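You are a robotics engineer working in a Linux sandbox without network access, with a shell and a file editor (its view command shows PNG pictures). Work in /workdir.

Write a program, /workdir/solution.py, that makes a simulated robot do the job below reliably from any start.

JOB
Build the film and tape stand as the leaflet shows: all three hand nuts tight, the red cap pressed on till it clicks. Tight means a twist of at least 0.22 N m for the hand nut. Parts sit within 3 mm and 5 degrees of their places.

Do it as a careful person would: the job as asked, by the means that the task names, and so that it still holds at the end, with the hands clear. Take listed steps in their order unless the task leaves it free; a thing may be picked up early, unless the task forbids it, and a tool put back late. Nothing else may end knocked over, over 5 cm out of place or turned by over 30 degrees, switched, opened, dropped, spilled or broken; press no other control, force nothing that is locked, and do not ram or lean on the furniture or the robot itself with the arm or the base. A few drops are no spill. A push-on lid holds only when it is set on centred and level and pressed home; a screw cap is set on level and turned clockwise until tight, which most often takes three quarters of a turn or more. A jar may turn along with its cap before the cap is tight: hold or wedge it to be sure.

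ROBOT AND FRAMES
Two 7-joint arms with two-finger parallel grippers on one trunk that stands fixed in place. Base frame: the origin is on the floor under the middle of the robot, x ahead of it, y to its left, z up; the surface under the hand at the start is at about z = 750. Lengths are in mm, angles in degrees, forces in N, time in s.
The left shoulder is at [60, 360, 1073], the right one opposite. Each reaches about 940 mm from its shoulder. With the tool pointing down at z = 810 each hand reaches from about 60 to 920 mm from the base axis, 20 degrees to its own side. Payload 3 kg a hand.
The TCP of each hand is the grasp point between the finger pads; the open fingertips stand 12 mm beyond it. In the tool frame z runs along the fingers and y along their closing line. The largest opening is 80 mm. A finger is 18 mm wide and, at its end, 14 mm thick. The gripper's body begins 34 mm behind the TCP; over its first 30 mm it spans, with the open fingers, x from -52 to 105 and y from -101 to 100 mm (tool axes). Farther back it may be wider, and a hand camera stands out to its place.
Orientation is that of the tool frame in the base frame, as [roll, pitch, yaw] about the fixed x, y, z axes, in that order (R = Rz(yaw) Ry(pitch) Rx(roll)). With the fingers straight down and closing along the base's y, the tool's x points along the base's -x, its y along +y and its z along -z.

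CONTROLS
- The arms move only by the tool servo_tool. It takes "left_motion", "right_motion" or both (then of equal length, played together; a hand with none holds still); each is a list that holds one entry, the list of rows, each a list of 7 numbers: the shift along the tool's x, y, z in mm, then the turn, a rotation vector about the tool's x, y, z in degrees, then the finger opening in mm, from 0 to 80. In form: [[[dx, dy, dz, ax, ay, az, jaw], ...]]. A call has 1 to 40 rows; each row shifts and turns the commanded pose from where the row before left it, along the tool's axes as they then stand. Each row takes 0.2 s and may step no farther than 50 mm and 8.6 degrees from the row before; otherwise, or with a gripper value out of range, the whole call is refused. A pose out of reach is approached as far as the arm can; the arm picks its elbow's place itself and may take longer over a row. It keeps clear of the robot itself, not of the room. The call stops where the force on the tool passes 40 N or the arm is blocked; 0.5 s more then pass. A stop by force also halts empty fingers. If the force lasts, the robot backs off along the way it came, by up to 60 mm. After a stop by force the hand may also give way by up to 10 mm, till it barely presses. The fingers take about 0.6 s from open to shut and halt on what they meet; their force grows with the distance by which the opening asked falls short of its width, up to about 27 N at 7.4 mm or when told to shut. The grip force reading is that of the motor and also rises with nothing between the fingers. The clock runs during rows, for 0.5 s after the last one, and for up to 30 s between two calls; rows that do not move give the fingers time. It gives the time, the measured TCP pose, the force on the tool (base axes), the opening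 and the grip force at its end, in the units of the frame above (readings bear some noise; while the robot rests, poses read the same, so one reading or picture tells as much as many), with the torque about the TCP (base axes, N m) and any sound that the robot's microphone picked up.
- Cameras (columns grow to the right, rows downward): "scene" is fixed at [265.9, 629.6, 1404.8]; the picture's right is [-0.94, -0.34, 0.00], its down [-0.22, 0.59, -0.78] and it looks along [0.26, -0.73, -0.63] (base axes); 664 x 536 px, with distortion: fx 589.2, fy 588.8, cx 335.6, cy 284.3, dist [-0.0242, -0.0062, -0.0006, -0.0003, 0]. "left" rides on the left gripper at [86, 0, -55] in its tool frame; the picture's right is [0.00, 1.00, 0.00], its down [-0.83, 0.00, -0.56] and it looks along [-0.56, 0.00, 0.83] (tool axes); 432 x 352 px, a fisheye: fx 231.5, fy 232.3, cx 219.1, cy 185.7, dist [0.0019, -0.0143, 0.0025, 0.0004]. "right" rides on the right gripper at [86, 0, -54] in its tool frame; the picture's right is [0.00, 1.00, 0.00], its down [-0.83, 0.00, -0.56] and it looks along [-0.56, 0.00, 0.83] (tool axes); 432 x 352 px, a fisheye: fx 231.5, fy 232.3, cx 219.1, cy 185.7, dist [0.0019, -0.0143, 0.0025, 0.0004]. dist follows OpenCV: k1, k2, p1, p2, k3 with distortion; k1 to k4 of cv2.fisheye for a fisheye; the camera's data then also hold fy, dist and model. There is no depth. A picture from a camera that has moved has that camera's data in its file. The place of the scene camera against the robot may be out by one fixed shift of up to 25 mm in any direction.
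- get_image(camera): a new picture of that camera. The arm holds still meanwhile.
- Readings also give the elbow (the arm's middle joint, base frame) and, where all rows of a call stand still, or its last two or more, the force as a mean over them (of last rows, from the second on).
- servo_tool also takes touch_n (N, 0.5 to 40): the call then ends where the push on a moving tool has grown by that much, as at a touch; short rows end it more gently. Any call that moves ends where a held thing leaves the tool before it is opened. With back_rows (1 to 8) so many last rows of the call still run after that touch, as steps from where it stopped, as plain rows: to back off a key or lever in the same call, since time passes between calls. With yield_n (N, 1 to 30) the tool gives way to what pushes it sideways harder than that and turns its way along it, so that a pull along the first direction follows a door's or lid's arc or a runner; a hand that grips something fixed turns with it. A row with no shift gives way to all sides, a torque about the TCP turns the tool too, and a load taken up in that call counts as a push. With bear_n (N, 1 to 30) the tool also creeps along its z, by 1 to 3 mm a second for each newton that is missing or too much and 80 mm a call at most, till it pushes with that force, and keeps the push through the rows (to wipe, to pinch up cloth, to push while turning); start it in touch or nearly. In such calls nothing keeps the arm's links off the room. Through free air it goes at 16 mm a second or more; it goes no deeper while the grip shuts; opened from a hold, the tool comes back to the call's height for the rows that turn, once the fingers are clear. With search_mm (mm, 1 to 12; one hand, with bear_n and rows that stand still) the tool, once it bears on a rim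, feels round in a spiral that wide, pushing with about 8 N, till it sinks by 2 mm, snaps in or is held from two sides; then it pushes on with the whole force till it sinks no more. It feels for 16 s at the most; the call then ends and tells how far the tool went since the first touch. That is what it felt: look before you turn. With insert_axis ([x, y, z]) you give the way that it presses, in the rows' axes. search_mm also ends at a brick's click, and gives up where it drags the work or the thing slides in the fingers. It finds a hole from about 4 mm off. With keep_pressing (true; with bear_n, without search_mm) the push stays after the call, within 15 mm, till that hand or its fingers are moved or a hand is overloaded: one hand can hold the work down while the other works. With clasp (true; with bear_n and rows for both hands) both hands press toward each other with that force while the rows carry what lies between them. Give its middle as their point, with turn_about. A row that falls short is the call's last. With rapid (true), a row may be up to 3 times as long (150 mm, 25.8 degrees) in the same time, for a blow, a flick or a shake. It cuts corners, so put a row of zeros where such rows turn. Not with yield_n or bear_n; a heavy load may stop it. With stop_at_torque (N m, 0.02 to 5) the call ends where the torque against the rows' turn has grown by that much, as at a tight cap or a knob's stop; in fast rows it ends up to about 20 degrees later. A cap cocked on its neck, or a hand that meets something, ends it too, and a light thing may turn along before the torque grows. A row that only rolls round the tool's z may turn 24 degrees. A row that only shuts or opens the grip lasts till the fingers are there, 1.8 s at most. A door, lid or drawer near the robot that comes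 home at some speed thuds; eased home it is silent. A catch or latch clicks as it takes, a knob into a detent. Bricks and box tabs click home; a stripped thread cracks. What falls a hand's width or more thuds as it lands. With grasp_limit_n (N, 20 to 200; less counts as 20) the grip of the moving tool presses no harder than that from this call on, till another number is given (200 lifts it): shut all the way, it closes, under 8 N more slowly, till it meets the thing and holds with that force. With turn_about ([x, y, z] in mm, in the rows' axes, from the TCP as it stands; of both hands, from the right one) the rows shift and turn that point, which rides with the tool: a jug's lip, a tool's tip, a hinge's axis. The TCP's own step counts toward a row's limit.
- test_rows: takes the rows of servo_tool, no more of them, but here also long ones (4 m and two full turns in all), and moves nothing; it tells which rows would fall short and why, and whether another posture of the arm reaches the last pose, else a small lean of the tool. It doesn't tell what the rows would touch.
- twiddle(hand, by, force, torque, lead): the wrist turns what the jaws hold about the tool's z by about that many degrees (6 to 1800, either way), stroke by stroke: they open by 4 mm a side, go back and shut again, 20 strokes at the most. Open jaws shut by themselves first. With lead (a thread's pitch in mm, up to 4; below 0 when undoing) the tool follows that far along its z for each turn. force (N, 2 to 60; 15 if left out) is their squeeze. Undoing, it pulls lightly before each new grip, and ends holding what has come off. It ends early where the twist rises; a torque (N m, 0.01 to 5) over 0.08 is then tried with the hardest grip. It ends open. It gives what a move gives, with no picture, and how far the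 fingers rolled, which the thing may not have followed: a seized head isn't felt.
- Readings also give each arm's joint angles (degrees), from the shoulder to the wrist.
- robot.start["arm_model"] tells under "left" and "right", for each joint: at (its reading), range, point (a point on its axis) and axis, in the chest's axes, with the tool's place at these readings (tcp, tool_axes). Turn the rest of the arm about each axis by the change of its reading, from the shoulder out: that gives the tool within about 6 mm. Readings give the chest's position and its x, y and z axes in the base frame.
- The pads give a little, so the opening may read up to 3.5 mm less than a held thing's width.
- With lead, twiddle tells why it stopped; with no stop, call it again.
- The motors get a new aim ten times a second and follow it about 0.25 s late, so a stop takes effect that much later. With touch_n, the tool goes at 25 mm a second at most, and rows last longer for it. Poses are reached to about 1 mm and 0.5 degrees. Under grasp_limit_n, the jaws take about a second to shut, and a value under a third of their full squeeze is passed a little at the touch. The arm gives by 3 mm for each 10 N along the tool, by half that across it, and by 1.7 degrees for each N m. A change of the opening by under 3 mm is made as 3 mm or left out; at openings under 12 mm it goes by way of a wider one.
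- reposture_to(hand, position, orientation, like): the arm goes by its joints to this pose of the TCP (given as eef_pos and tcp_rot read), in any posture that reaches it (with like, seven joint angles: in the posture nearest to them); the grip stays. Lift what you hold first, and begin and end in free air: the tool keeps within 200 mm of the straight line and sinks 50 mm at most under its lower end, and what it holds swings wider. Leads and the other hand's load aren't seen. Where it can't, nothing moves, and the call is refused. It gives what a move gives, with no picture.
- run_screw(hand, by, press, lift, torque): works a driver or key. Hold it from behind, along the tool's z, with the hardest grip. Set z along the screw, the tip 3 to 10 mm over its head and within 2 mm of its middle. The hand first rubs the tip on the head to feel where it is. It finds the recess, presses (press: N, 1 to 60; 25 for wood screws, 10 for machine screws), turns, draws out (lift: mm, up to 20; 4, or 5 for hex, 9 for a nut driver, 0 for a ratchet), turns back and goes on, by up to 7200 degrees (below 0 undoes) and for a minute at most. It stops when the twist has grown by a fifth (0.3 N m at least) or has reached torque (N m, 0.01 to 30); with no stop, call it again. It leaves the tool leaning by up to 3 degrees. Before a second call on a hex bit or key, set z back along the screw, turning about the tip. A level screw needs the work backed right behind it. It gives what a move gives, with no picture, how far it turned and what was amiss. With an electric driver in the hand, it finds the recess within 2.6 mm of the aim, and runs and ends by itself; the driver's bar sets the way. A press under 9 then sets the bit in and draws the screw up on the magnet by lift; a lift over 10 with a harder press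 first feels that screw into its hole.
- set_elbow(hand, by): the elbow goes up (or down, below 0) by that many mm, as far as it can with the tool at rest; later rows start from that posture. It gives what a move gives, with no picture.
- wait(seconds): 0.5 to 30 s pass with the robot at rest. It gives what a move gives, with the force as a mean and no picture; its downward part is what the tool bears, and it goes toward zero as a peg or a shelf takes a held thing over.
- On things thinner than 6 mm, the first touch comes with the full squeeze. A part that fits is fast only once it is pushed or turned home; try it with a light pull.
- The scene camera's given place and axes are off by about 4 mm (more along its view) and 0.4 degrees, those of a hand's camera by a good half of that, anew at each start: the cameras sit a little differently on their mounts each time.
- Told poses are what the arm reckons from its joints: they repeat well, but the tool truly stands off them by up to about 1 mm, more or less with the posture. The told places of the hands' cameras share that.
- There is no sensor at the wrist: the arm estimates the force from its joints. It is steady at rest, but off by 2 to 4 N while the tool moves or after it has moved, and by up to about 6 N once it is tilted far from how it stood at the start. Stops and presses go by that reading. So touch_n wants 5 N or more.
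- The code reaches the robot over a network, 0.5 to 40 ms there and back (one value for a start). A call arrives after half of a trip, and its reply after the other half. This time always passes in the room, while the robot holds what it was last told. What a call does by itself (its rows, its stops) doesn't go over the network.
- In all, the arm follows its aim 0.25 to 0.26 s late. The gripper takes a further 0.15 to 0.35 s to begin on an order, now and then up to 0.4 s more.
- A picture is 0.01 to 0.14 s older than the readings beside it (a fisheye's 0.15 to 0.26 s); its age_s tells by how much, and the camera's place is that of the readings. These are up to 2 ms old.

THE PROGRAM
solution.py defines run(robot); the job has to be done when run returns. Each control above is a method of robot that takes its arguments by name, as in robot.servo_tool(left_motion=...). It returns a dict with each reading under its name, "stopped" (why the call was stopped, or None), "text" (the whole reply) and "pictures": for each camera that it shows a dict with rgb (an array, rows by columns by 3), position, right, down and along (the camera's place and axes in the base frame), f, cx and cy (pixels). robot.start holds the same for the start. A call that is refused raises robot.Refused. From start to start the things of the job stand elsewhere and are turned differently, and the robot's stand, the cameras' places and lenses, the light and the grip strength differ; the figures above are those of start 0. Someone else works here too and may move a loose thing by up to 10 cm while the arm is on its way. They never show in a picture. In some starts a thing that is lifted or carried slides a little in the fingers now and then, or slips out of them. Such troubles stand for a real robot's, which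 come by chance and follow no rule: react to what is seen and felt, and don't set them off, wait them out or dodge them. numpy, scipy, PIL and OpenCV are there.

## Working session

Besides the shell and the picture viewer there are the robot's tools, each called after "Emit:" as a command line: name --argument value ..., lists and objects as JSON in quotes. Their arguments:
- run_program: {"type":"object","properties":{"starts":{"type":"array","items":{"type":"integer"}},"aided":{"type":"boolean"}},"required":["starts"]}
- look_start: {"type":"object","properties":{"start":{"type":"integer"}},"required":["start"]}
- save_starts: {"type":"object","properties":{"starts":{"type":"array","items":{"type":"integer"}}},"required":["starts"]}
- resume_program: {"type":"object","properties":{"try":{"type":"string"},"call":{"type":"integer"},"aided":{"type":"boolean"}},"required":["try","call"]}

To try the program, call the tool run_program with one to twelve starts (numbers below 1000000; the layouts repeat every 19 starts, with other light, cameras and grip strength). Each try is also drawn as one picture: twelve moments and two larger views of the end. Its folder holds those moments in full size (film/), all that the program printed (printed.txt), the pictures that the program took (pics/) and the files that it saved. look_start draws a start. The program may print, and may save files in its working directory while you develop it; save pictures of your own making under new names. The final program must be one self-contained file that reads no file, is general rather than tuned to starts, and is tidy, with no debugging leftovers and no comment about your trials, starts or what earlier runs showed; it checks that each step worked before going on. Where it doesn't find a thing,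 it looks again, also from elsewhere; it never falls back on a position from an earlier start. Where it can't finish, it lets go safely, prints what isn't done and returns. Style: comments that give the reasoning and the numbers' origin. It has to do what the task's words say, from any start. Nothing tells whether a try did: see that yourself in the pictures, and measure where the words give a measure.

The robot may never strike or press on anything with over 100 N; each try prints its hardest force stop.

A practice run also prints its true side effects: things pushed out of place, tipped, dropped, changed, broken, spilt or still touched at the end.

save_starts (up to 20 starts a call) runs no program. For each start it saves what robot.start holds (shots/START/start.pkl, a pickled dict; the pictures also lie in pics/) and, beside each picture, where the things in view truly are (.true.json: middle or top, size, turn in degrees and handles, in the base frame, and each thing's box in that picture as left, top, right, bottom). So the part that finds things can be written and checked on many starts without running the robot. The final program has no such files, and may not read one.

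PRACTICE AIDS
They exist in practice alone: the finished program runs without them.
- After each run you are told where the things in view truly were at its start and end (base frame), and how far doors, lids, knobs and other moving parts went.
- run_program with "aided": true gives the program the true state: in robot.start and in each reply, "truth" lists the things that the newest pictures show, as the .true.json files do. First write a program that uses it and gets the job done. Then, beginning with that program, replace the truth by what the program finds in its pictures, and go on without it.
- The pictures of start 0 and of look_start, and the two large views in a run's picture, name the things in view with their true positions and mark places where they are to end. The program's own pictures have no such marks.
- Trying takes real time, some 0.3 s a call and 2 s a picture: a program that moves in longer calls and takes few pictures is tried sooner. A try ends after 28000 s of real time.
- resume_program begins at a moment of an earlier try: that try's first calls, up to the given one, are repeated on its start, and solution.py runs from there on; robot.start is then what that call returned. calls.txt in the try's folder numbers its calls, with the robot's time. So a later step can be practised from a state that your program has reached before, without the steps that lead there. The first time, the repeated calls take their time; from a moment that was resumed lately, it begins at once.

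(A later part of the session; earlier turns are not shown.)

```bash
cd /workdir && cat src/e_parts.py src/e_stray.py
```

```text
# ---------------------------------------------------------------------------------------------
# Finding and measuring parts
# ---------------------------------------------------------------------------------------------

@dataclass(eq=False)
class Part:
    kind: Kind
    middle: np.ndarray
    axis: np.ndarray = field(default_factory=UP.copy)
    rating: float = 0.0
    evidence: float = 0.0

    @property
    def frame(self):
        return turn(swing(UP, self.axis))

    @property
    def foot(self):
        return self.middle - self.axis * self.kind.height / 2

    @property
    def tilt(self):
        return angle_between(self.axis, UP)

    @property
    def bottom(self):
        """The height of its lowest point."""
        return self.foot[2] + min(z * self.axis[2] - radius * np.hypot(*self.axis[:2])
                                  for radius, *heights in self.kind.tiers for z in heights)


def part_outline(view, kind, middle, frame):
    """Visible points and tangents in the part's own axes, about 2.5 pixels apart."""
    eye = (view.eye - middle) @ frame + UP * kind.height / 2
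    points, tangents = round_outline(kind.tiers, kind.rings, eye, 2.5 * np.linalg.norm(eye) / view.focal[0])
    return points - UP * kind.height / 2, tangents


def fit_part(views, part, spread, reaches=(3, 2, 1.5), frame=None):
    """The part's pose refined; spread is the prior on its shift along and tilt about the frame's axes."""
    frame = part.frame if frame is None else frame

    def pose(p):
        return part.middle + frame @ p[:3], frame @ turn([p[3], p[4], 0])

    def to_pixels(view, p, points):
        middle, axes = pose(p)
        return view.project(middle + points @ axes.T)

    p, _ = fit_outline(views, lambda view, p: part_outline(view, part.kind, *pose(p)), to_pixels,
                       np.zeros(5), spread, reaches)
    middle, axes = pose(p)
    return Part(part.kind, middle, axes[:, 2])


def match(view, part, shifts=((0, 0),)):
    """How well the part, moved by each of these pixel shifts, explains the picture.

    The rating adds the mean strength of the edges along the outline (about 0.7 on a real part)
    and half the step of its colour across the silhouette (about 0.4).  The evidence sums the same
    over all points, less what chance gives, so that the shape that explains the most wins.
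    Also returns the share of the outline that is in view.
    """
    kind, frame = part.kind, part.frame
    points, tangents = part_outline(view, kind, part.middle, frame)
    pixels = view.project(part.middle + points @ frame.T)
    normals = edge_normals(pixels, view.project(part.middle + (points + 0.2 * tangents) @ frame.T))
    eye = (view.eye - part.foot) @ frame
    inward = sum(side * ray_hits(kind.tiers, eye, eye + view.rays(pixels + 1.5 * side * normals) @ frame)
                 for side in (1, -1))
    moved = pixels + np.asarray(shifts, float)[:, None]
    shown = view.shows(moved)
    rim = inward != 0
    step, colour = 2.0 * (inward[:, None] * normals)[rim], view.colour(kind.colour)
    edges = (view.edge_strength(moved, normals) * shown).sum(1)
    rise = ((view.read(colour, moved[:, rim] + step) - view.read(colour, moved[:, rim] - step)) * shown[:, rim]).sum(1)
    count, rim_count = shown.sum(1), shown[:, rim].sum(1)
    rating = edges / np.maximum(count, 0.3 * len(rim)) + 0.5 * rise / np.maximum(rim_count, 0.3 * rim.sum() + 1)
    return rating, edges - 0.4 * count + 0.5 * (rise - 0.3 * rim_count), shown.mean(1)


def judge(views, part):
    """Sets the part's rating (that of its best view) and evidence (summed), and returns it."""
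    scores = np.array([match(view, part) for view in views]).reshape(-1, 3)
    part.rating = max(scores[:, 0] * ramp(scores[:, 2], -0.5, 0.5), default=0.0)
    part.evidence = np.maximum(scores[:, 1], -5).sum()      # in one view it may be hidden
    return part


def slide(view, part, reach):
    """The part moved level, by up to about reach mm, to where it matches the picture best."""
    while True:
        pixel = view.project(part.middle)
        span = reach * view.focal[0] / np.linalg.norm(part.middle - view.eye)
        step = max(1.0, span / 8)
        line = np.arange(-np.ceil(span / step), np.ceil(span / step) + 1) * step
        shifts = np.array(list(itertools.product(line, line)))
        best = shifts[np.argmax(match(view, part, shifts)[1])]
        part = Part(part.kind, view.on_level(pixel + best, part.middle[2]), part.axis)
        if step < 1.5:
            return part
        reach /= 3


def standing(kind, place):
    """A part upright at this place, its foot midway between the table and the board."""
    return Part(kind, np.array([place[0], place[1], TABLE_Z + BOARD / 2 + kind.height / 2]))


def guesses(view, kind):
    """Rough places for parts of this kind, from patches of their colour."""
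    # The clear roll has nearly the wood's colour; it is found by its dark inside.
    colour = view.colour('black' if kind.colour == 'tan' else kind.colour)
    patches = cv2.morphologyEx(((colour > 0.5) & (view.free > 0)).astype(np.uint8), cv2.MORPH_OPEN,
                               np.ones((2, 2), np.uint8))
    count, _, stats, centres = cv2.connectedComponentsWithStats(patches)
    for area, centre in zip(stats[1:count, cv2.CC_STAT_AREA], centres[1:count]):
        part = standing(kind, view.on_level(centre, TABLE_Z + BOARD / 2 + kind.height / 2))
        if kind.radius + kind.height / 2 < np.linalg.norm(part.middle - view.eye) < 520:
            rim = view.project(part.middle + part_outline(view, kind, part.middle, np.eye(3))[0])
            expected = cv2.contourArea(cv2.convexHull(rim.astype(np.float32)))
            if (0.05 if kind.height > 40 else 0.2) * expected < area < 3.5 * expected:
                yield part


def nearest_views(views, part):
    return sorted((v for v in views if match(v, part)[2][0] > 0.3), key=lambda v: np.linalg.norm(v.eye - part.middle))[:4]


def settle(views, part):
    """The best pose near this one for a part that stands on the table, the board or the board's edge."""
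    views, starts = nearest_views(views, part), [part]
    if part.kind is FILM:       # its ends lie too far apart for one fit to find a lean of 10 degrees
        top = part.middle + part.axis * part.kind.height / 2
        for axis in (turn(10 * heading(a)) @ UP for a in range(0, 360, 60)):
            starts.append(Part(part.kind, top - axis * part.kind.height / 2 - 2 * UP, axis))
    fits = [fit_part(views, p, (6, 6, 3, *[1.5 if part.kind.small else 10] * 2), (5, 3, 2, 1.5, 1.5)) for p in starts]
    return max((judge(views, p) for p in fits), key=lambda p: p.evidence)


def overlap(a, b):
    return np.linalg.norm((a.middle - b.middle)[:2]) < 0.6 * (a.kind.radius + b.kind.radius)


def find_parts(views, wanted, allowed):
    """Up to wanted[kind] standing parts of each kind, at places that allowed(part, view) admits.

    All kinds compete for each place, so that a disc is not taken for a hub or a roll's shadow for a nut.
    """
    rough = []
    for view, kind in itertools.product(views, wanted):
        for guess in guesses(view, kind):
            if allowed(guess, view):
                part = slide(view, guess, 0.6 * kind.radius + 0.2 * kind.height + 4)
                part = judge([view], fit_part([view], part, (5, 5, 2, 3, 3), (3, 2)))
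                if part.rating > 0.65:
                    rough.append(part)
    distinct = []
    for part in sorted(rough, key=lambda p: -p.rating):
        if not any(p.kind is part.kind and np.linalg.norm(p.middle - part.middle) < 9 for p in distinct):
            distinct.append(part)
    found = []
    for part in sorted((settle(views, p) for p in distinct), key=lambda p: -p.evidence):
        room = sum(p.kind is part.kind for p in found) < wanted[part.kind]
        if room and part.rating > 0.75 and part.evidence > 0 and not any(overlap(part, p) for p in found):
            found.append(part)
    return found


# ---------------------------------------------------------------------------------------------
# The leaflet, as an obstacle
# ---------------------------------------------------------------------------------------------

def sheet_axes(sheet):
    """The middle of the leaflet's lower edge, and unit vectors along that edge, up its slope and back.

    sheet is (x, y, yaw, lean).
    """
    frame = turn([0, 0, sheet[2]]) @ turn([0, sheet[3], 0])
    return np.array([sheet[0], sheet[1], TABLE_Z + 1]), frame[:, 1], frame[:, 2], frame[:, 0]


def sheet_points(sheet):
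    """Points about 14 mm apart all over the leaflet."""
    origin, across, up, _ = sheet_axes(sheet)
    grid = np.array(list(itertools.product(np.linspace(-0.5, 0.5, 31), np.linspace(0, 1, 23)))) * SHEET
    return origin + grid[:, :1] * across + grid[:, 1:] * up


def find_leaflet(views, base):
    """The pose of the white sheet behind the base, or None."""
    half = SHEET[0] / 2
    edge = [(across, 0, 1, 0) for across in np.arange(5 - half, half, 10)]
    edge += [(side * half, up, 0, side) for side in (1, -1) for up in np.arange(10, SHEET[1], 7)]
    edge = np.array(edge)           # across, up, and the tangent's two parts
    inward = np.c_[-edge[:, 3], edge[:, 2]]

    def to_pixels(view, sheet, points):
        origin, across, up, _ = sheet_axes(sheet)
        return view.project(origin + points[:, :1] * across + points[:, 1:2] * up)

    def whiteness(sheet):
        total = 0.0
        for view in views:
            inside, outside = (to_pixels(view, sheet, edge[:, :2] + k * inward) for k in (5, -5))
            white = view.colour('white')
            total += ((view.read(white, inside) - view.read(white, outside)) * view.shows(inside) * view.shows(outside)).sum()
        return total

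    # Search back from the base, then sideways, then the lean, twice over.
    sheet = np.array([*on_base(base, [230, 0, 0])[:2], base[3], 30.0])
    for axis, steps in 2 * ((0, np.arange(-100, 151, 4)), (1, np.arange(-200, 201, 4)), (3, np.arange(-12, 13, 3))):
        sheet = max((sheet + step * np.eye(4)[axis] for step in steps), key=whiteness)
    sheet, _ = fit_outline(views, lambda view, p: (edge[:, :2], edge[:, 2:]), to_pixels, sheet, (8, 8, 5, 5), (5, 3, 2))
    return sheet if whiteness(sheet) > 25 else None


def behind_leaflet(sheet, eye, point):
    """Whether the sheet lies on the line of sight to this point: its drawings look like parts."""
    origin, across, up, back = sheet_axes(sheet)
    spot = eye + (point - eye) * ((origin - eye) @ back) / ((point - eye) @ back + 1e-9) - origin
    return (point - origin) @ back > -5 and abs(spot @ across) < SHEET[0] / 2 and spot @ up > -5


# ---------------------------------------------------------------------------------------------
# Finding a part that has fallen: it may lie anywhere and any way up
# ---------------------------------------------------------------------------------------------

def stain(view, kind, known, sheet):
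    """Per pixel: above 0 on the kind's colour, below 0 off it, and 0 on the hand and on known things."""
    unknown = view.free.copy()
    shapes = [surface(part)[:, :3] for part in known] + ([] if sheet is None else [sheet_points(sheet)])
    for points in shapes:
        pixels = view.project(points[(points - view.eye) @ view.frame[2] > 0])
        if len(pixels):
            hull = cv2.convexHull(pixels.round().astype(np.int32))
            cv2.fillConvexPoly(unknown, hull, 0)
            cv2.polylines(unknown, [hull], True, 0, 4)
    return (view.colour(kind.colour) - 0.4) * unknown


def stray_spots(views, kind, known, base, sheet):
    """The five spots over the table at which the views agree best on an unexplained patch of the colour."""
    cell = 5.0
    xs = np.arange(230, base[0] + BACK_WALL - 100, cell)        # no hand works nearer to its trunk or to a wall
    ys = base[1] + np.arange(RIGHT_WALL + 100, -RIGHT_WALL, cell)
    grid = np.stack(np.meshgrid(xs, ys, TABLE_Z + np.array([6, 14, 24, 36, 50, 70, 95]), indexing='ij'), -1)
    votes, voters = np.zeros((2, *grid.shape[:3]), np.float32)
    for view in views:
        near = np.linalg.norm(grid - view.eye, axis=-1) < 520
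        vote = view.read(stain(view, kind, known, sheet), view.project(grid[near]))
        votes[near] += vote
        voters[near] += vote != 0
    # Less the mean of its surroundings, a wide patch such as the floor or a cloth counts for nothing.
    share, size = np.maximum(votes / (voters + 1), 0), min(kind.radius, kind.height) / cell
    merit = cv2.GaussianBlur(share, (0, 0), max(0.5 * size, 0.8)) - cv2.GaussianBlur(share, (0, 0), 2 * size + 4)
    spots = []
    while len(spots) < 5 and merit.max() > 0.08:
        spots.append(grid.reshape(-1, 3)[merit.argmax()])
        merit[np.linalg.norm(grid[..., :2] - spots[-1][:2], axis=-1) < kind.radius + kind.height / 2 + 15] = 0
    return spots


def closed_end(views, cap):
    """The cap's axis toward its closed top: the bore reads 0.5 or more darker than its rim, the top under 0.15."""
    ring, vote = np.array([heading(a) for a in range(0, 360, 30)]) @ cap.frame.T, 0.0
    for view, end in itertools.product(views, (1, -1)):
        face = cap.middle + end * cap.axis * CAP.height / 2
        if unit(view.eye - face) @ cap.axis * end > 0.3:
            middle, rim = (np.median(view.read(view.tint, view.project(face + r * ring))[:, 2]) for r in (1.5, 6))
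            vote += end * np.clip(middle - rim + 0.3, -0.3, 0.3)
    return cap.axis if vote >= 0 else -cap.axis


def any_way_up(views, kind, spot, known, sheet):
    """The part near this spot that fits the views best, tried in every attitude, about 22 degrees apart.

    Each trial climbs to where its silhouette covers the most of the colour; its edges then decide.
    """
    size, sights = kind.size, []
    for view in views:
        line = np.linspace(-1, 1, 36) * (1.7 * size + 10) * view.focal[0] / np.linalg.norm(spot - view.eye)
        pixels = view.project(spot) + np.array(list(itertools.product(line, line)))
        sights.append((view.eye, view.rays(pixels), view.read(stain(view, kind, known, sheet), pixels)))

    def cover(part):
        frame, foot = part.frame, part.foot
        return sum(gain[ray_hits(kind.tiers, (eye - foot) @ frame, (eye - foot + rays) @ frame)].sum()
                   for eye, rays, gain in sights)

    def climb(part):
        best = cover(part)
        for step in size * np.array([0.3, 0.3, 0.15, 0.15, 0.07, 0.04]):
            for move in np.vstack([np.eye(5), -np.eye(5)]) * step:
                axis = turn(part.frame @ [move[3], move[4], 0] * 30 / size) @ part.axis
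                trial = Part(kind, part.middle + move[:3], axis)
                value = cover(trial)
                if value > best and trial.bottom > TABLE_Z - 2:
                    part, best = trial, value
        return part

    fits = []
    for tilt in np.arange(0, 91 if kind.reversible else 181, 22.5):
        for bearing in np.linspace(0, 360, max(1, round(16 * np.sin(np.radians(tilt)))), endpoint=False):
            start = Part(kind, spot, turn(tilt * heading(bearing)) @ UP)
            start.middle = spot + UP * max(0, TABLE_Z - start.bottom)
            fits.append(judge(views, fit_part(views, climb(start), (4, 4, 4, 12, 12), (5, 3, 2, 1.5))))
    # Parts mostly come to rest on an end or on their side, and never inside the table.
    best = max(fits, key=lambda p: p.evidence * (1 - 0.008 * min(abs((p.tilt + 45) % 90 - 45), 30))
               * ramp(p.bottom, TABLE_Z - 8, TABLE_Z - 2))
    best.axis = -best.axis if kind.reversible and best.tilt > 90 else best.axis
    if kind.small and not 20 < best.tilt < 160:
        level = Part(kind, best.middle, UP * np.sign(best.axis[2]))
        best = judge(views, fit_part(views, level, (3, 3, 3, 0.01, 0.01)))
    best.axis = closed_end(views, best) if kind is CAP else best.axis
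    return best
```

```bash
cd /workdir && cat src/f_hand.py
```

```text
# ---------------------------------------------------------------------------------------------
# Moving a hand
# ---------------------------------------------------------------------------------------------

PALM = 32.0     # a post may reach this far past the TCP: the palm begins at 34


@dataclass(frozen=True, eq=False)
class Pose:
    """A tool pose: fingers down, turned by yaw (not wrapped), then leaned by a level rotation vector."""
    pos: np.ndarray
    yaw: float = 0.0
    lean: np.ndarray = field(default_factory=lambda: np.zeros(3))

    @classmethod
    def of(cls, pos, axes, near_yaw):
        lean = swing(-UP, axes[:, 2])
        flat = turn(-lean) @ axes @ DOWN
        yaw = np.degrees(np.arctan2(flat[1, 0], flat[0, 0]))
        return cls(np.asarray(pos, float), near_yaw + (yaw - near_yaw + 180) % 360 - 180, lean)

    @classmethod
    def pitched(cls, pos, yaw, pitch):
        """Turned about the closing line, so that the fingertips point away from the camera's side."""
        return cls(np.asarray(pos, float), yaw, -pitch * heading(yaw + 90))

    @property
    def axes(self):
        return turn(self.lean) @ turn([0, 0, self.yaw]) @ DOWN

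    def at(self, pos):
        return Pose(np.asarray(pos, float), self.yaw, self.lean)

    def raised(self, by):
        return self.at(self.pos + by * UP)

    def at_height(self, z):
        return self.raised(z - self.pos[2])

    def toward(self, goal, share):
        return Pose(*(a + share * (b - a) for a, b in
                      ((self.pos, goal.pos), (self.yaw, goal.yaw), (self.lean, goal.lean))))

    def steps_to(self, goal, length, angle):
        """Poses along the straight way to goal, at most this far and this many degrees apart."""
        turning = np.hypot(goal.yaw - self.yaw, np.linalg.norm(goal.lean - self.lean))
        count = max(1, int(np.ceil(max(np.linalg.norm(goal.pos - self.pos) / length, turning / angle))))
        return [self.toward(goal, (k + 1) / count) for k in range(count)]

    def to_world(self, part):
        return Part(part.kind, self.pos + self.axes @ part.middle, self.axes @ part.axis)

    def to_tool(self, part):
        """The part in tool axes; of a plain tube, the end nearer to the palm counts as its top."""
        middle, axis = (part.middle - self.pos) @ self.axes, part.axis @ self.axes
        return Part(part.kind, middle, -axis if part.kind.reversible and axis @ (middle + PALM * UP) > 0 else axis)


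EMPTY = 9.5     # jaws nearer than this hold no part: a post is 8 thick, and a roll's wall 12


class Hand:
    """One arm, its camera, and what it holds."""

    def __init__(self, robot, side):
        self.robot, self.side = robot, side
        self.sign = 1 if side == 'left' else -1
        self.shoulder = np.array([60.0, 360.0 * self.sign, 1073.0])
        self.mount = np.zeros(6)
        self.wood = np.array([0.15, 0.3, 0.0])      # a first guess, until the board is seen
        self.load = None        # the held part, in tool axes
        self.hold = None        # how the jaws have taken it
        self.neighbour = None   # where the other hand waits while this one works
        self.clicked = False    # whether a click has been heard since this was last reset
        self.take(robot.start)
        self.aim, self.jaw = self.pose, min(80.0, self.width)

    def take(self, reply):
        """Keeps the readings of a reply."""
        pos = np.array(reply[self.side + '_eef_pos'], float)
        axes = Rotation.from_euler('xyz', reply[self.side + '_tcp_rot'], degrees=True).as_matrix()
        self.pose = Pose.of(pos, axes, self.bearing(pos) + self.sign * reply[self.side + '_joint angles'][6])
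        self.width = reply[self.side + '_gripper_width']
        # Upper arm and forearm roll by little in the usual posture, but can wind up from move to move.
        self.wound = max(abs(reply[self.side + '_joint angles'][k]) for k in (2, 4)) > 45
        self.clicked |= 'snap' in str(reply.get('heard'))

    @property
    def held(self):
        return self.pose.to_world(self.load)

    def bearing(self, pos):
        return np.degrees(np.arctan2(pos[1] - self.shoulder[1], pos[0] - self.shoulder[0]))

    def wrist(self, pose):
        """The sixth joint's middle, 207 behind the TCP and 88 toward the shoulder, and that direction."""
        along = pose.axes[:, 2]
        back = self.shoulder - pose.pos
        inward = unit(back - (back @ along) * along)
        return pose.pos - 207 * along + 88 * inward, inward

    def spare_reach(self, pose):
        """The stretched arm puts the wrist 716 from the shoulder."""
        return 716 - np.linalg.norm(self.wrist(pose)[0] - self.shoulder)

    def cramped(self, pose):
        """Whether the elbow would be nearly shut, or the wrist so straight that a lean could flip it.

        Upper arm and forearm are 327 and 393 long, and the forearm's axis runs 12 degrees steeper.
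        """
        span = self.wrist(pose)[0] - self.shoulder
        length, across = np.clip(np.linalg.norm(span), 100, 716), unit(np.cross(UP, span))
        dip = 12 + np.degrees(np.arccos((length ** 2 + 393 ** 2 - 327 ** 2) / (2 * length * 393)))
        forearm, along = turn(dip * across) @ unit(span), pose.axes[:, 2]
        bend = np.degrees(np.arctan2(np.cross(forearm, along) @ across, forearm @ along))
        return length < 240 or bend < min(15, 2 * np.linalg.norm(pose.lean) - 20)

    def crowds(self, pose):
        """Whether hand or wrist would come within 350 of the waiting hand: from about 300 on, the arm holds back."""
        return min(np.linalg.norm((spot - self.neighbour)[:2]) for spot in (pose.pos, pose.pos - 207 * pose.axes[:, 2])) < 350

    def spare_roll(self, pose):
        """The last joint goes from -209 to 119 degrees and reads about the yaw off the arm's bearing.

        A sideways lean shifts that reading by up to about as much.
        """
        bearing = self.bearing(pose.pos)
        return 164 - abs(self.sign * (pose.yaw - bearing) + 45) - abs(pose.lean @ heading(bearing))

    def yaws(self, pos, step):
        """The yaws that the last joint allows at this place, with 15 degrees to spare."""
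        return self.bearing(pos) - 45 * self.sign + np.arange(-149, 150, step)

    def move(self, *goals, jaw=None, step=45.0, rest=0, **options):
        """Goes straight through the goals, then rests for some rows.  Returns the last reply."""
        self.jaw = float(np.clip(self.jaw if jaw is None else jaw, 0, 80))
        rows, here = [], self.aim
        for goal in goals:
            for there in here.steps_to(goal, step, 7.5):
                shift = (there.pos - here.pos) @ here.axes
                rotation = Rotation.from_matrix(here.axes.T @ there.axes).as_rotvec(degrees=True)
                rows.append([*map(float, shift), *map(float, rotation), self.jaw])
                here = there
        rows += [[0.0] * 6 + [self.jaw]] * max(rest, 0 if rows else 1)
        for first in range(0, len(rows), 40):
            reply = self.robot.servo_tool(**{self.side + '_motion': [rows[first:first + 40]]}, **options)
            self.take(reply)
            if reply['stopped']:
                break
        # Rows count from the commanded pose, which a stop or a press sets back to where the tool is.
        astray = np.linalg.norm(self.pose.pos - here.pos) > 2 or np.abs(self.pose.axes - here.axes).max() > 0.025
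        self.aim = self.pose if reply['stopped'] or astray or 'bear_n' in options else here
        return reply

    def reposture(self, pos):
        """Takes the arm by its joints to its usual posture, elbow up and fingers down, at this place."""
        self.take(self.robot.reposture_to(hand=self.side, position=[*map(float, pos)], orientation=[180.0, 0.0, 180.0],
                                          like=[0, -20, 0, 148, 0, 50, 0]))
        self.aim = self.pose

    def twiddle(self, **options):
        reply = self.robot.twiddle(hand=self.side, **options)
        self.take(reply)
        self.aim, self.jaw = self.pose, self.width
        return reply

    def look(self):
        picture = self.robot.get_image(camera=self.side)['pictures'][self.side]
        return View(picture, self.pose.pos, self.pose.axes, self.width, self.mount, self.wood)

    def let_go(self, height, jaw):
        """Opens at least this far, gives the part time to settle, and rises to this height."""
        self.load = None
        self.move(jaw=max(self.jaw, jaw), rest=3)
        self.move(self.aim.at_height(height), step=20)

    def measure_load(self):
        """Looks how the part sits in the fingers, and returns the view.

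        On a small part one view can hardly tell a slide down from a shift toward the camera or a
        swing about the closing line.  Gravity favours the slide; a swing is believed only where the
        slide fits badly: under 0.8, or under 0.9 for the pad, which rates 0.92 at the least.
        """
        held, axes = self.held, self.pose.axes
        kind = held.kind
        if self.width < EMPTY:
            raise Trouble(f'the {kind.name} has slipped out of the fingers')
        plain_view = self.look()
        view = plain_view.squeezed((self.width + 1) / (2 * kind.radius)) if kind.soft else plain_view

        def fit(sag, swung, spread):
            rotation = turn(swung * axes[:, 1])
            axis = rotation @ held.axis
            start = Part(kind, self.pose.pos + rotation @ (held.middle - self.pose.pos) - sag * UP, axis)
            across = unit(np.cross(axes[:, 1], axis))
            frame = np.c_[across, np.cross(axis, across), axis]
            return judge([view], fit_part([view], start, spread, (7, 4, 2.5, 1.5, 1.5), frame))

        shift = 2 if kind.radius > 40 else 0.4
        best = max((fit(sag, 0, (shift, 0.7, 3, 0.4, 0.4)) for sag in (0, 4, 9)), key=lambda p: p.evidence)
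        if best.rating < (0.9 if kind.soft else 0.8):
            swung = max((fit(0, a, (3, 1.5, 3, 1, 3)) for a in (0, 10, -10, 25, -25)), key=lambda p: p.evidence)
            best = swung if swung.rating > best.rating + 0.15 else best
        if best.rating > 0.45:      # chance gives about 0.3; then the last measure stands
            self.load = self.pose.to_tool(best)
        return plain_view
```

```bash
cd /workdir && cat src/g_plan.py
```

```text
# ---------------------------------------------------------------------------------------------
# Keeping clear of things
# ---------------------------------------------------------------------------------------------

# The rest of the hand as (low, high) boxes in tool axes, measured in pictures of it.
HAND_BOXES = (((-22, -101, -75), (22, 101, -34)),       # palm
              ((-26, -101, -110), (26, 101, -60)),
              ((-52, -16, -84), (-22, 16, -42)),        # cable box
              ((70, -16, -88), (112, 16, -46)),         # camera
              ((22, -12, -105), (82, 12, -66)),         # its bracket
              ((-46, -46, -290), (46, 46, -100)),       # wrist
              ((-88, -26, -150), (88, 26, -110)))       # the grip on the wrist


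def surface(part):
    """Points about 7 mm apart on a part's flanks and upper faces, with a radius that closes the gaps."""
    points = []
    for radius, low, high in part.kind.tiers:
        rings = [(radius, z) for z in np.linspace(low, high, int((high - low) / 12) + 2)]
        rings += [(r, high) for r in np.arange(radius - 9, part.kind.wall - 10 if part.kind.wall else 0, -9)]
        for r, z in rings:
            a = np.linspace(0, 2 * np.pi, int(r * 0.9) + 3, endpoint=False)
            points.append(np.c_[r * np.cos(a), r * np.sin(a), np.full(len(a), z)])
    points = part.foot + np.vstack(points) @ part.frame.T
    return np.c_[points, np.full(len(points), 1.0)]


def fixtures(base, posts, sheet):
    """Obstacle points (x, y, z, radius) of the plate, these posts, the leaflet and the walls."""
    plate = on_base(base, list(itertools.product(np.linspace(-PLATE[0], PLATE[0], 11),
                                                 np.linspace(-PLATE[1], PLATE[1], 30), [0])))
    huge = 1e5      # a wall is a ball so big that its curve does not matter
    walls = on_base(base, [(BACK_WALL + huge, 0, 300), (0, RIGHT_WALL - huge, 300)])
    points = [np.insert(plate, 3, 0.0, axis=1), np.insert(walls, 3, huge + 10, axis=1)]
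    for x, y, radius, height in posts:
        post = on_base(base, [(x, y, z) for z in np.arange(height - radius, 0, -6)])
        points.append(np.c_[post, np.full(len(post), radius)])
    if sheet is not None:
        points.append(np.insert(sheet_points(sheet), 3, 3.0, axis=1))
    return np.vstack(points)


def above(obstacles, part):
    """The obstacles without what this part rests on."""
    return obstacles[obstacles[:, 2] > part.bottom + 2]


def box_gap(boxes, points, radii):
    low, high = np.moveaxis(np.array(boxes, float), 1, 0)
    outside = np.maximum(np.maximum(low - points[:, None], points[:, None] - high), 0)
    return (np.sqrt((outside ** 2).sum(-1)).min(1) - radii).min()


def rod_gap(start, end, radius, obstacles):
    along = end - start
    share = np.clip((obstacles[:, :3] - start) @ along / (along @ along), 0, 1)
    return (np.linalg.norm(obstacles[:, :3] - start - share[:, None] * along, axis=1) - obstacles[:, 3]).min() - radius


def clearance(hand, pose, jaw, obstacles, load=None):
    """The least distance, up to 40, of the hand, its forearm and its load from the obstacles and the board."""
    axes = pose.axes
    lowest = min((box_corners(*box) @ axes[2]).min() for box in HAND_BOXES[:4]) + pose.pos[2]
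    gaps = [40.0, lowest - TABLE_Z - BOARD]
    near = obstacles[np.linalg.norm(obstacles[:, :3] - pose.pos + 70 * axes[:, 2], axis=1) - obstacles[:, 3] < 230]
    if len(near):
        gaps.append(box_gap((*HAND_BOXES, *finger_boxes(jaw)), (near[:, :3] - pose.pos) @ axes, near[:, 3]))
    wrist, inward = hand.wrist(pose)
    high = obstacles[obstacles[:, 2] > min(wrist[2], hand.shoulder[2]) - 120]
    if len(high):
        # The wrist's housings are about 100 thick; the elbow lies over the line to the shoulder.
        across, to_shoulder = np.cross(axes[:, 2], inward), unit(hand.shoulder - wrist)
        gaps += [rod_gap(wrist - 88 * inward, wrist, 48, high), rod_gap(wrist - 75 * across, wrist + 75 * across, 50, high),
                 rod_gap(wrist + 100 * to_shoulder, wrist + 350 * to_shoulder, 58, high)]
    if load is not None:
        part = pose.to_world(load)
        gaps.append(part.bottom - TABLE_Z - BOARD)
        if len(near):
            local = (near[:, :3] - part.middle) @ part.frame
            outside = np.c_[np.hypot(*local[:, :2].T) - part.kind.radius, abs(local[:, 2]) - part.kind.height / 2]
            gaps.append((np.linalg.norm(np.maximum(outside, 0), axis=1) - near[:, 3]).min())
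    return min(gaps)


def shaft_clearance(hand, pose, jaw, obstacles, enough=3.0):
    """The clearance on the way straight down to this pose; stops early once it is not enough."""
    gap = 40.0
    for rise in (0, 25, 50, 80, 110, 140):
        gap = min(gap, clearance(hand, pose.raised(rise), jaw, obstacles))
        if gap < enough:
            break
    return gap


def route(hand, goal, obstacles, via=()):
    """Waypoints to goal, by way of these places, that clear everything by 14.

    An empty hand keeps to the height of the higher end, as far as the arm reaches there.  A load
    rides 50 over the table and rises only where it has to, so that it cannot fall far.
    """
    start = hand.aim
    level = start.pos[2] - hand.held.bottom + TABLE_Z + 50 if hand.load else max(start.pos[2], goal.pos[2])
    floor = level if hand.load else min(start.pos[2], goal.pos[2])
    poses = [start.at_height(floor)]
    for count, place in enumerate((*via, goal.pos), 1):
        poses += poses[-1].steps_to(start.toward(goal, count / (len(via) + 1)).at(place).at_height(floor), 44, 15)

    def clear_height(pose):
        while pose.pos[2] < 1200 and clearance(hand, pose, hand.jaw, obstacles, hand.load) < 14:
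            pose = pose.raised(10)
        return pose.pos[2]

    at_ends = list(map(clear_height, poses))
    legs = [max(clear_height(a.toward(b, 0.5)), *at_ends[k:k + 2]) for k, (a, b) in enumerate(zip(poses, poses[1:]))]
    waypoints = []
    for pose, lowest in zip(poses, np.maximum([legs[0], *legs], [*legs, legs[-1]])):
        reached = [z for z in np.arange(level, lowest, -10) if hand.spare_reach(pose.at_height(z)) > 8]
        waypoints.append(pose.at_height(max(reached, default=lowest)))
    return [*waypoints, goal]


def carrying_route(hand, goal, obstacles, base):
    """The route, straight or round the plate, on which a slip would do the least harm.

    A part that drops flat on the table stays upright; one that strikes the stand tumbles.
    """
    outside = PLATE[:2] + hand.load.kind.radius + hand.load.kind.wall + 20
    start, end = (in_base(base, pose.pos) for pose in (hand.aim, goal))
    vias = [()]
    for x in (outside[0], -outside[0]):
        abreast, corner = on_base(base, [(x, end[1], 0), (x, np.sign(start[1]) * outside[1], 0)])
        vias += [(abreast,), (corner, abreast)]

    def harm(waypoints):
        total = 0.0
        for a, b in zip([hand.aim, *waypoints], waypoints):
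            part = a.toward(b, 0.5).to_world(hand.load)
            over_plate = np.all(np.abs(in_base(base, part.middle)[:2]) < PLATE[:2] + part.kind.radius)
            total += np.linalg.norm(b.pos - a.pos) * (part.bottom - TABLE_Z + 300 * over_plate)
            total += 1e6 * (min(hand.spare_reach(b), hand.spare_roll(b)) < 0)
        return total
    return min((route(hand, goal, obstacles, via) for via in vias), key=harm)


@dataclass(frozen=True)
class Hold:
    """A way for the jaws to take a part."""
    width: float        # what they read on it
    offset: float       # how far its middle then lies along the closing line
    opening: float      # how far they open before and after

    @classmethod
    def across(cls, kind, width=None):
        """The hold across the axis, with 10 mm of play on each side; the soft pad is wider than it reads."""
        width = kind.width if width is None else width
        return cls(width, kind.wall, min(80.0, width + (31 if kind.soft else 22)))


def release(kind):
    """The jaws' opening to let go on the stand; a roll's inner finger is then close to the hub's stem."""
    return kind.width + (7 if kind.wall else 16)


def hover_over(grip, kind):
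    """The pose over a grip that has the fingertips 28 over the part's top."""
    return grip.raised(kind.height - kind.grip + 40)


@dataclass(eq=False)
class Choice:
    cost: float
    hand: Hand
    pose: Pose
    hold: Hold


def strain(hand, pose):
    """A cost that keeps the arm from its stretched pose and its last joint from needless turns."""
    return 0.5 * max(0, 25 - hand.spare_reach(pose)) + 0.015 * abs(pose.yaw - hand.aim.yaw) \
        + 0.1 * max(0, 35 - hand.spare_roll(pose))


def best_pose(hand, options, hold, obstacles):
    """The best Choice among (cost, pose) options that the arm reaches with 4 mm of clearance, or None."""
    best = None
    options = [(cost + strain(hand, pose), pose) for cost, pose in options
               if min(hand.spare_reach(pose), hand.spare_roll(pose)) >= 0]
    for cost, pose in sorted(options, key=lambda option: option[0]):
        if best is not None and cost >= best.cost:
            break
        gap = 0 if hand.cramped(pose) or hand.crowds(pose) else shaft_clearance(hand, pose, hold.opening, obstacles, 4.0)
        cost += 0.1 * max(0, 24 - gap) ** 2
        if gap >= 4 and (best is None or cost < best.cost):
            best = Choice(cost, hand, pose, hold)
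    return best


def grip_pose(part, yaw, pitch, side):
    """The tool on a part, along its axis but for the pitch; side picks a wide roll's wall."""
    kind = part.kind
    axes = part.frame @ Pose.pitched(np.zeros(3), yaw, pitch).axes
    # Pitched fingers dip a corner, 9 from their middle, and are raised by as much.
    dip = 12 * np.cos(np.radians(pitch)) + 9 * abs(np.sin(np.radians(pitch))) - 12
    height = kind.grip + (dip if kind.grip < 35 else 0)
    return Pose.of(part.foot + height * part.axis + side * kind.wall * axes[:, 1], axes, yaw)


def choose_grip(hand, part, obstacles):
    """The best grip on a standing part.  A pitch reaches farther, but the part must then be regripped."""
    options = [(0 if pitch == 0 else 40 + abs(pitch), grip_pose(part, yaw, pitch, side))
               for pitch in (0, 8, -8, 14, -14, 20, -20, -26, -32, -38)
               for yaw in hand.yaws(part.middle, 10.6)
               for side in ((1, -1) if part.kind.wall else (1,))]
    return best_pose(hand, options, Hold.across(part.kind), above(obstacles, part))


def poses_across(hand, part, height):
    """Poses round a fallen part just under this height of it: along its axis, or with the closing line level.

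    Some stand a little aside or higher, for a part that has rolled against something.
    """
    kind, sides = part.kind, (1, -1) if part.kind.wall else (1,)
    if part.tilt < 50:
        yield from (grip_pose(part, yaw, 0, side) for yaw in hand.yaws(part.middle, 21) for side in sides)
    bearing = np.degrees(np.arctan2(part.axis[1], part.axis[0]))
    for yaw in bearing + 180 * np.arange(-2, 3):
        for end, back, side, aside in itertools.product((1, -1) if kind.reversible else (1,), (2, 7, 12), sides, (0, 7, -7)):
            top = part.middle + end * (height - back - kind.height / 2) * part.axis
            pos = top + (side * kind.wall + aside) * heading(yaw + 90)
            if hand.spare_roll(Pose(pos, yaw)) > 0:
                yield from (Pose.pitched(pos, yaw, pitch).raised(rise)
                            for pitch in (-44, -39, -32, -24, -12, 0, 12, 20, 26) for rise in (0, 6))


def grips_across(hand, part, tier, base):
    """The hold across this tier of a fallen part, and (cost, pose) options for it.

    The nearer the tool is to the part's axis, the less it must lean to stand the part up.  It can
    lean by 58 degrees for that, but by only 32 where the camera sinks toward the table by a low part.
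    """
    kind, (radius, low, high), options = part.kind, tier, []
    hold = Hold.across(kind, 2 * radius if len(kind.tiers) > 1 else None)
    gripped = part.foot + np.arange(low, high)[:, None] * part.axis
    skin = surface(part)[:, :3]
    wider = skin[np.linalg.norm(np.cross(skin - part.foot, part.axis), axis=1) > radius + 2]
    corners = box_corners((-9, -hold.opening / 2 - 14, 12), (9, hold.opening / 2 + 14, 12))
    for pose in poses_across(hand, part, min(high, kind.grip)):
        axes = pose.axes
        tips = pose.pos + corners @ axes.T
        floor = max(part.bottom, TABLE_Z + BOARD * (in_base(base, tips)[:, 0].max() > BOARD_FRONT - 4))
        pose = pose.raised(max(0, floor + 1.5 - tips[:, 2].min()))
        x, y, z = ((gripped - pose.pos) @ axes).T
        contact = np.sum((abs(x) < 8) & (-5 < z) & (z < 11.5))      # the length of it that lies between the pads
        if contact >= 6 and (not len(wider) or box_gap(finger_boxes(hold.width), (wider - pose.pos) @ axes - [0, y[0], 0], 1) > 0):
            axis = pose.to_tool(part).axis
            lean = angle_between(axis, -UP)
            short = max(0, lean - (58 if axis[0] > 0 or high > 50 else 32))
            cost = 0.3 * lean + 1.5 * short + max(0, 16 - contact) + abs(abs(y[0]) - kind.wall)
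            options.append((2 * cost, pose))
    return hold, options


def grips_by_faces(hand, part):
    """The hold on the two faces of a hub's drum or a roll that lies on its side, and options for it.

    Rolled over by a sideways lean of the hand, such a wide part falls flat when it is let go.
    """
    thickness, reach = (18, 28) if part.kind is HUB else (part.kind.height, part.kind.wall)
    options = []
    for aside, side in itertools.product(range(-30, 31, 10), (1, -1)):
        outward = turn(aside * part.axis) @ unit(UP - part.axis[2] * part.axis)
        pos = part.foot + thickness / 2 * part.axis + reach * outward
        axes = np.c_[np.cross(side * part.axis, -outward), side * part.axis, -outward]
        options.append((150 + abs(aside) / 3, Pose.of(pos, axes, hand.bearing(pos) - 45 * hand.sign)))
    return Hold(thickness, (part.kind.height - thickness) / 2, 80), options


def choose_fallen_grip(hand, part, obstacles, base):
    """The best grip on a fallen part, by any tier that is long enough for the pads and fits the jaws."""
    kind = part.kind
    ways = [grips_across(hand, part, (radius, low, high), base) for radius, low, high in kind.tiers
            if high - low > 7 and (radius < 30 or kind.wall)]
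    if (kind is HUB or kind.wall) and 45 < part.tilt < 140:
        ways.append(grips_by_faces(hand, part))
    # The part's own flanges may be in the way too, but need no margin.
    obstacles = np.vstack([above(obstacles, part), surface(part) - [0, 0, 0, 4]])
    choices = [best_pose(hand, options, hold, obstacles) for hold, options in ways]
    return min(filter(None, choices), key=lambda choice: choice.cost, default=None)


def choose_drag(hand, part, obstacles, fixed):
    """A fingertip on a flat part's top and the shift that frees it of the fixed obstacles, or None.

    With the jaws wide open the hand stands 47 to one side, clear of what blocks a centred grip.
    """
    spot = part.middle + UP * part.kind.height / 2 - 0.55 * part.kind.radius * heading(hand.bearing(part.middle))
    options, obstacles = [], above(obstacles, part)
    for pitch, yaw, side in itertools.product((14, 20, -14, -20, -26, -32), hand.yaws(spot, 5.3), (47, -47)):
        pose = Pose.pitched(spot, yaw, pitch)
        options.append((0.2 * abs(pitch), pose.at(spot - pose.axes @ [9 * np.sign(pitch), side, 12])))
    touch = best_pose(hand, options, Hold(0, 47, 80), obstacles)
    drags = []
    for inward, aside in itertools.product((10, 25), (-50, -25, 25, 50)) if touch else ():
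        shift = turn([0, 0, hand.bearing(spot)]) @ [-inward, aside, 0]
        moved = Part(part.kind, part.middle + shift, part.axis)
        if rod_gap(part.middle, moved.middle, part.kind.radius, obstacles) > 6 \
                and shaft_clearance(hand, touch.pose.at(touch.pose.pos + shift), 80, obstacles) > 4:
            grips = ((0, choose_grip(hand, moved, obstacles)), (25, choose_grip(hand, moved, fixed)))
            drags += [(cost + grip.cost, touch, shift) for cost, grip in grips if grip]
    return min(drags, key=lambda drag: drag[0])[1:] if drags else None


def holding_upright(load, foot, yaw, tilt=0):
    """The tool pose that stands the held part at this place: upright, or short of that by this tilt."""
    axes = Pose(np.zeros(3), yaw).axes
    lean = swing(axes @ load.axis, UP)
    axes = turn(lean - tilt * unit(lean)) @ axes
    pose = Pose.of(foot - axes @ load.foot, axes, yaw)
    return pose.raised(foot[2] - pose.to_world(load).bottom)
```

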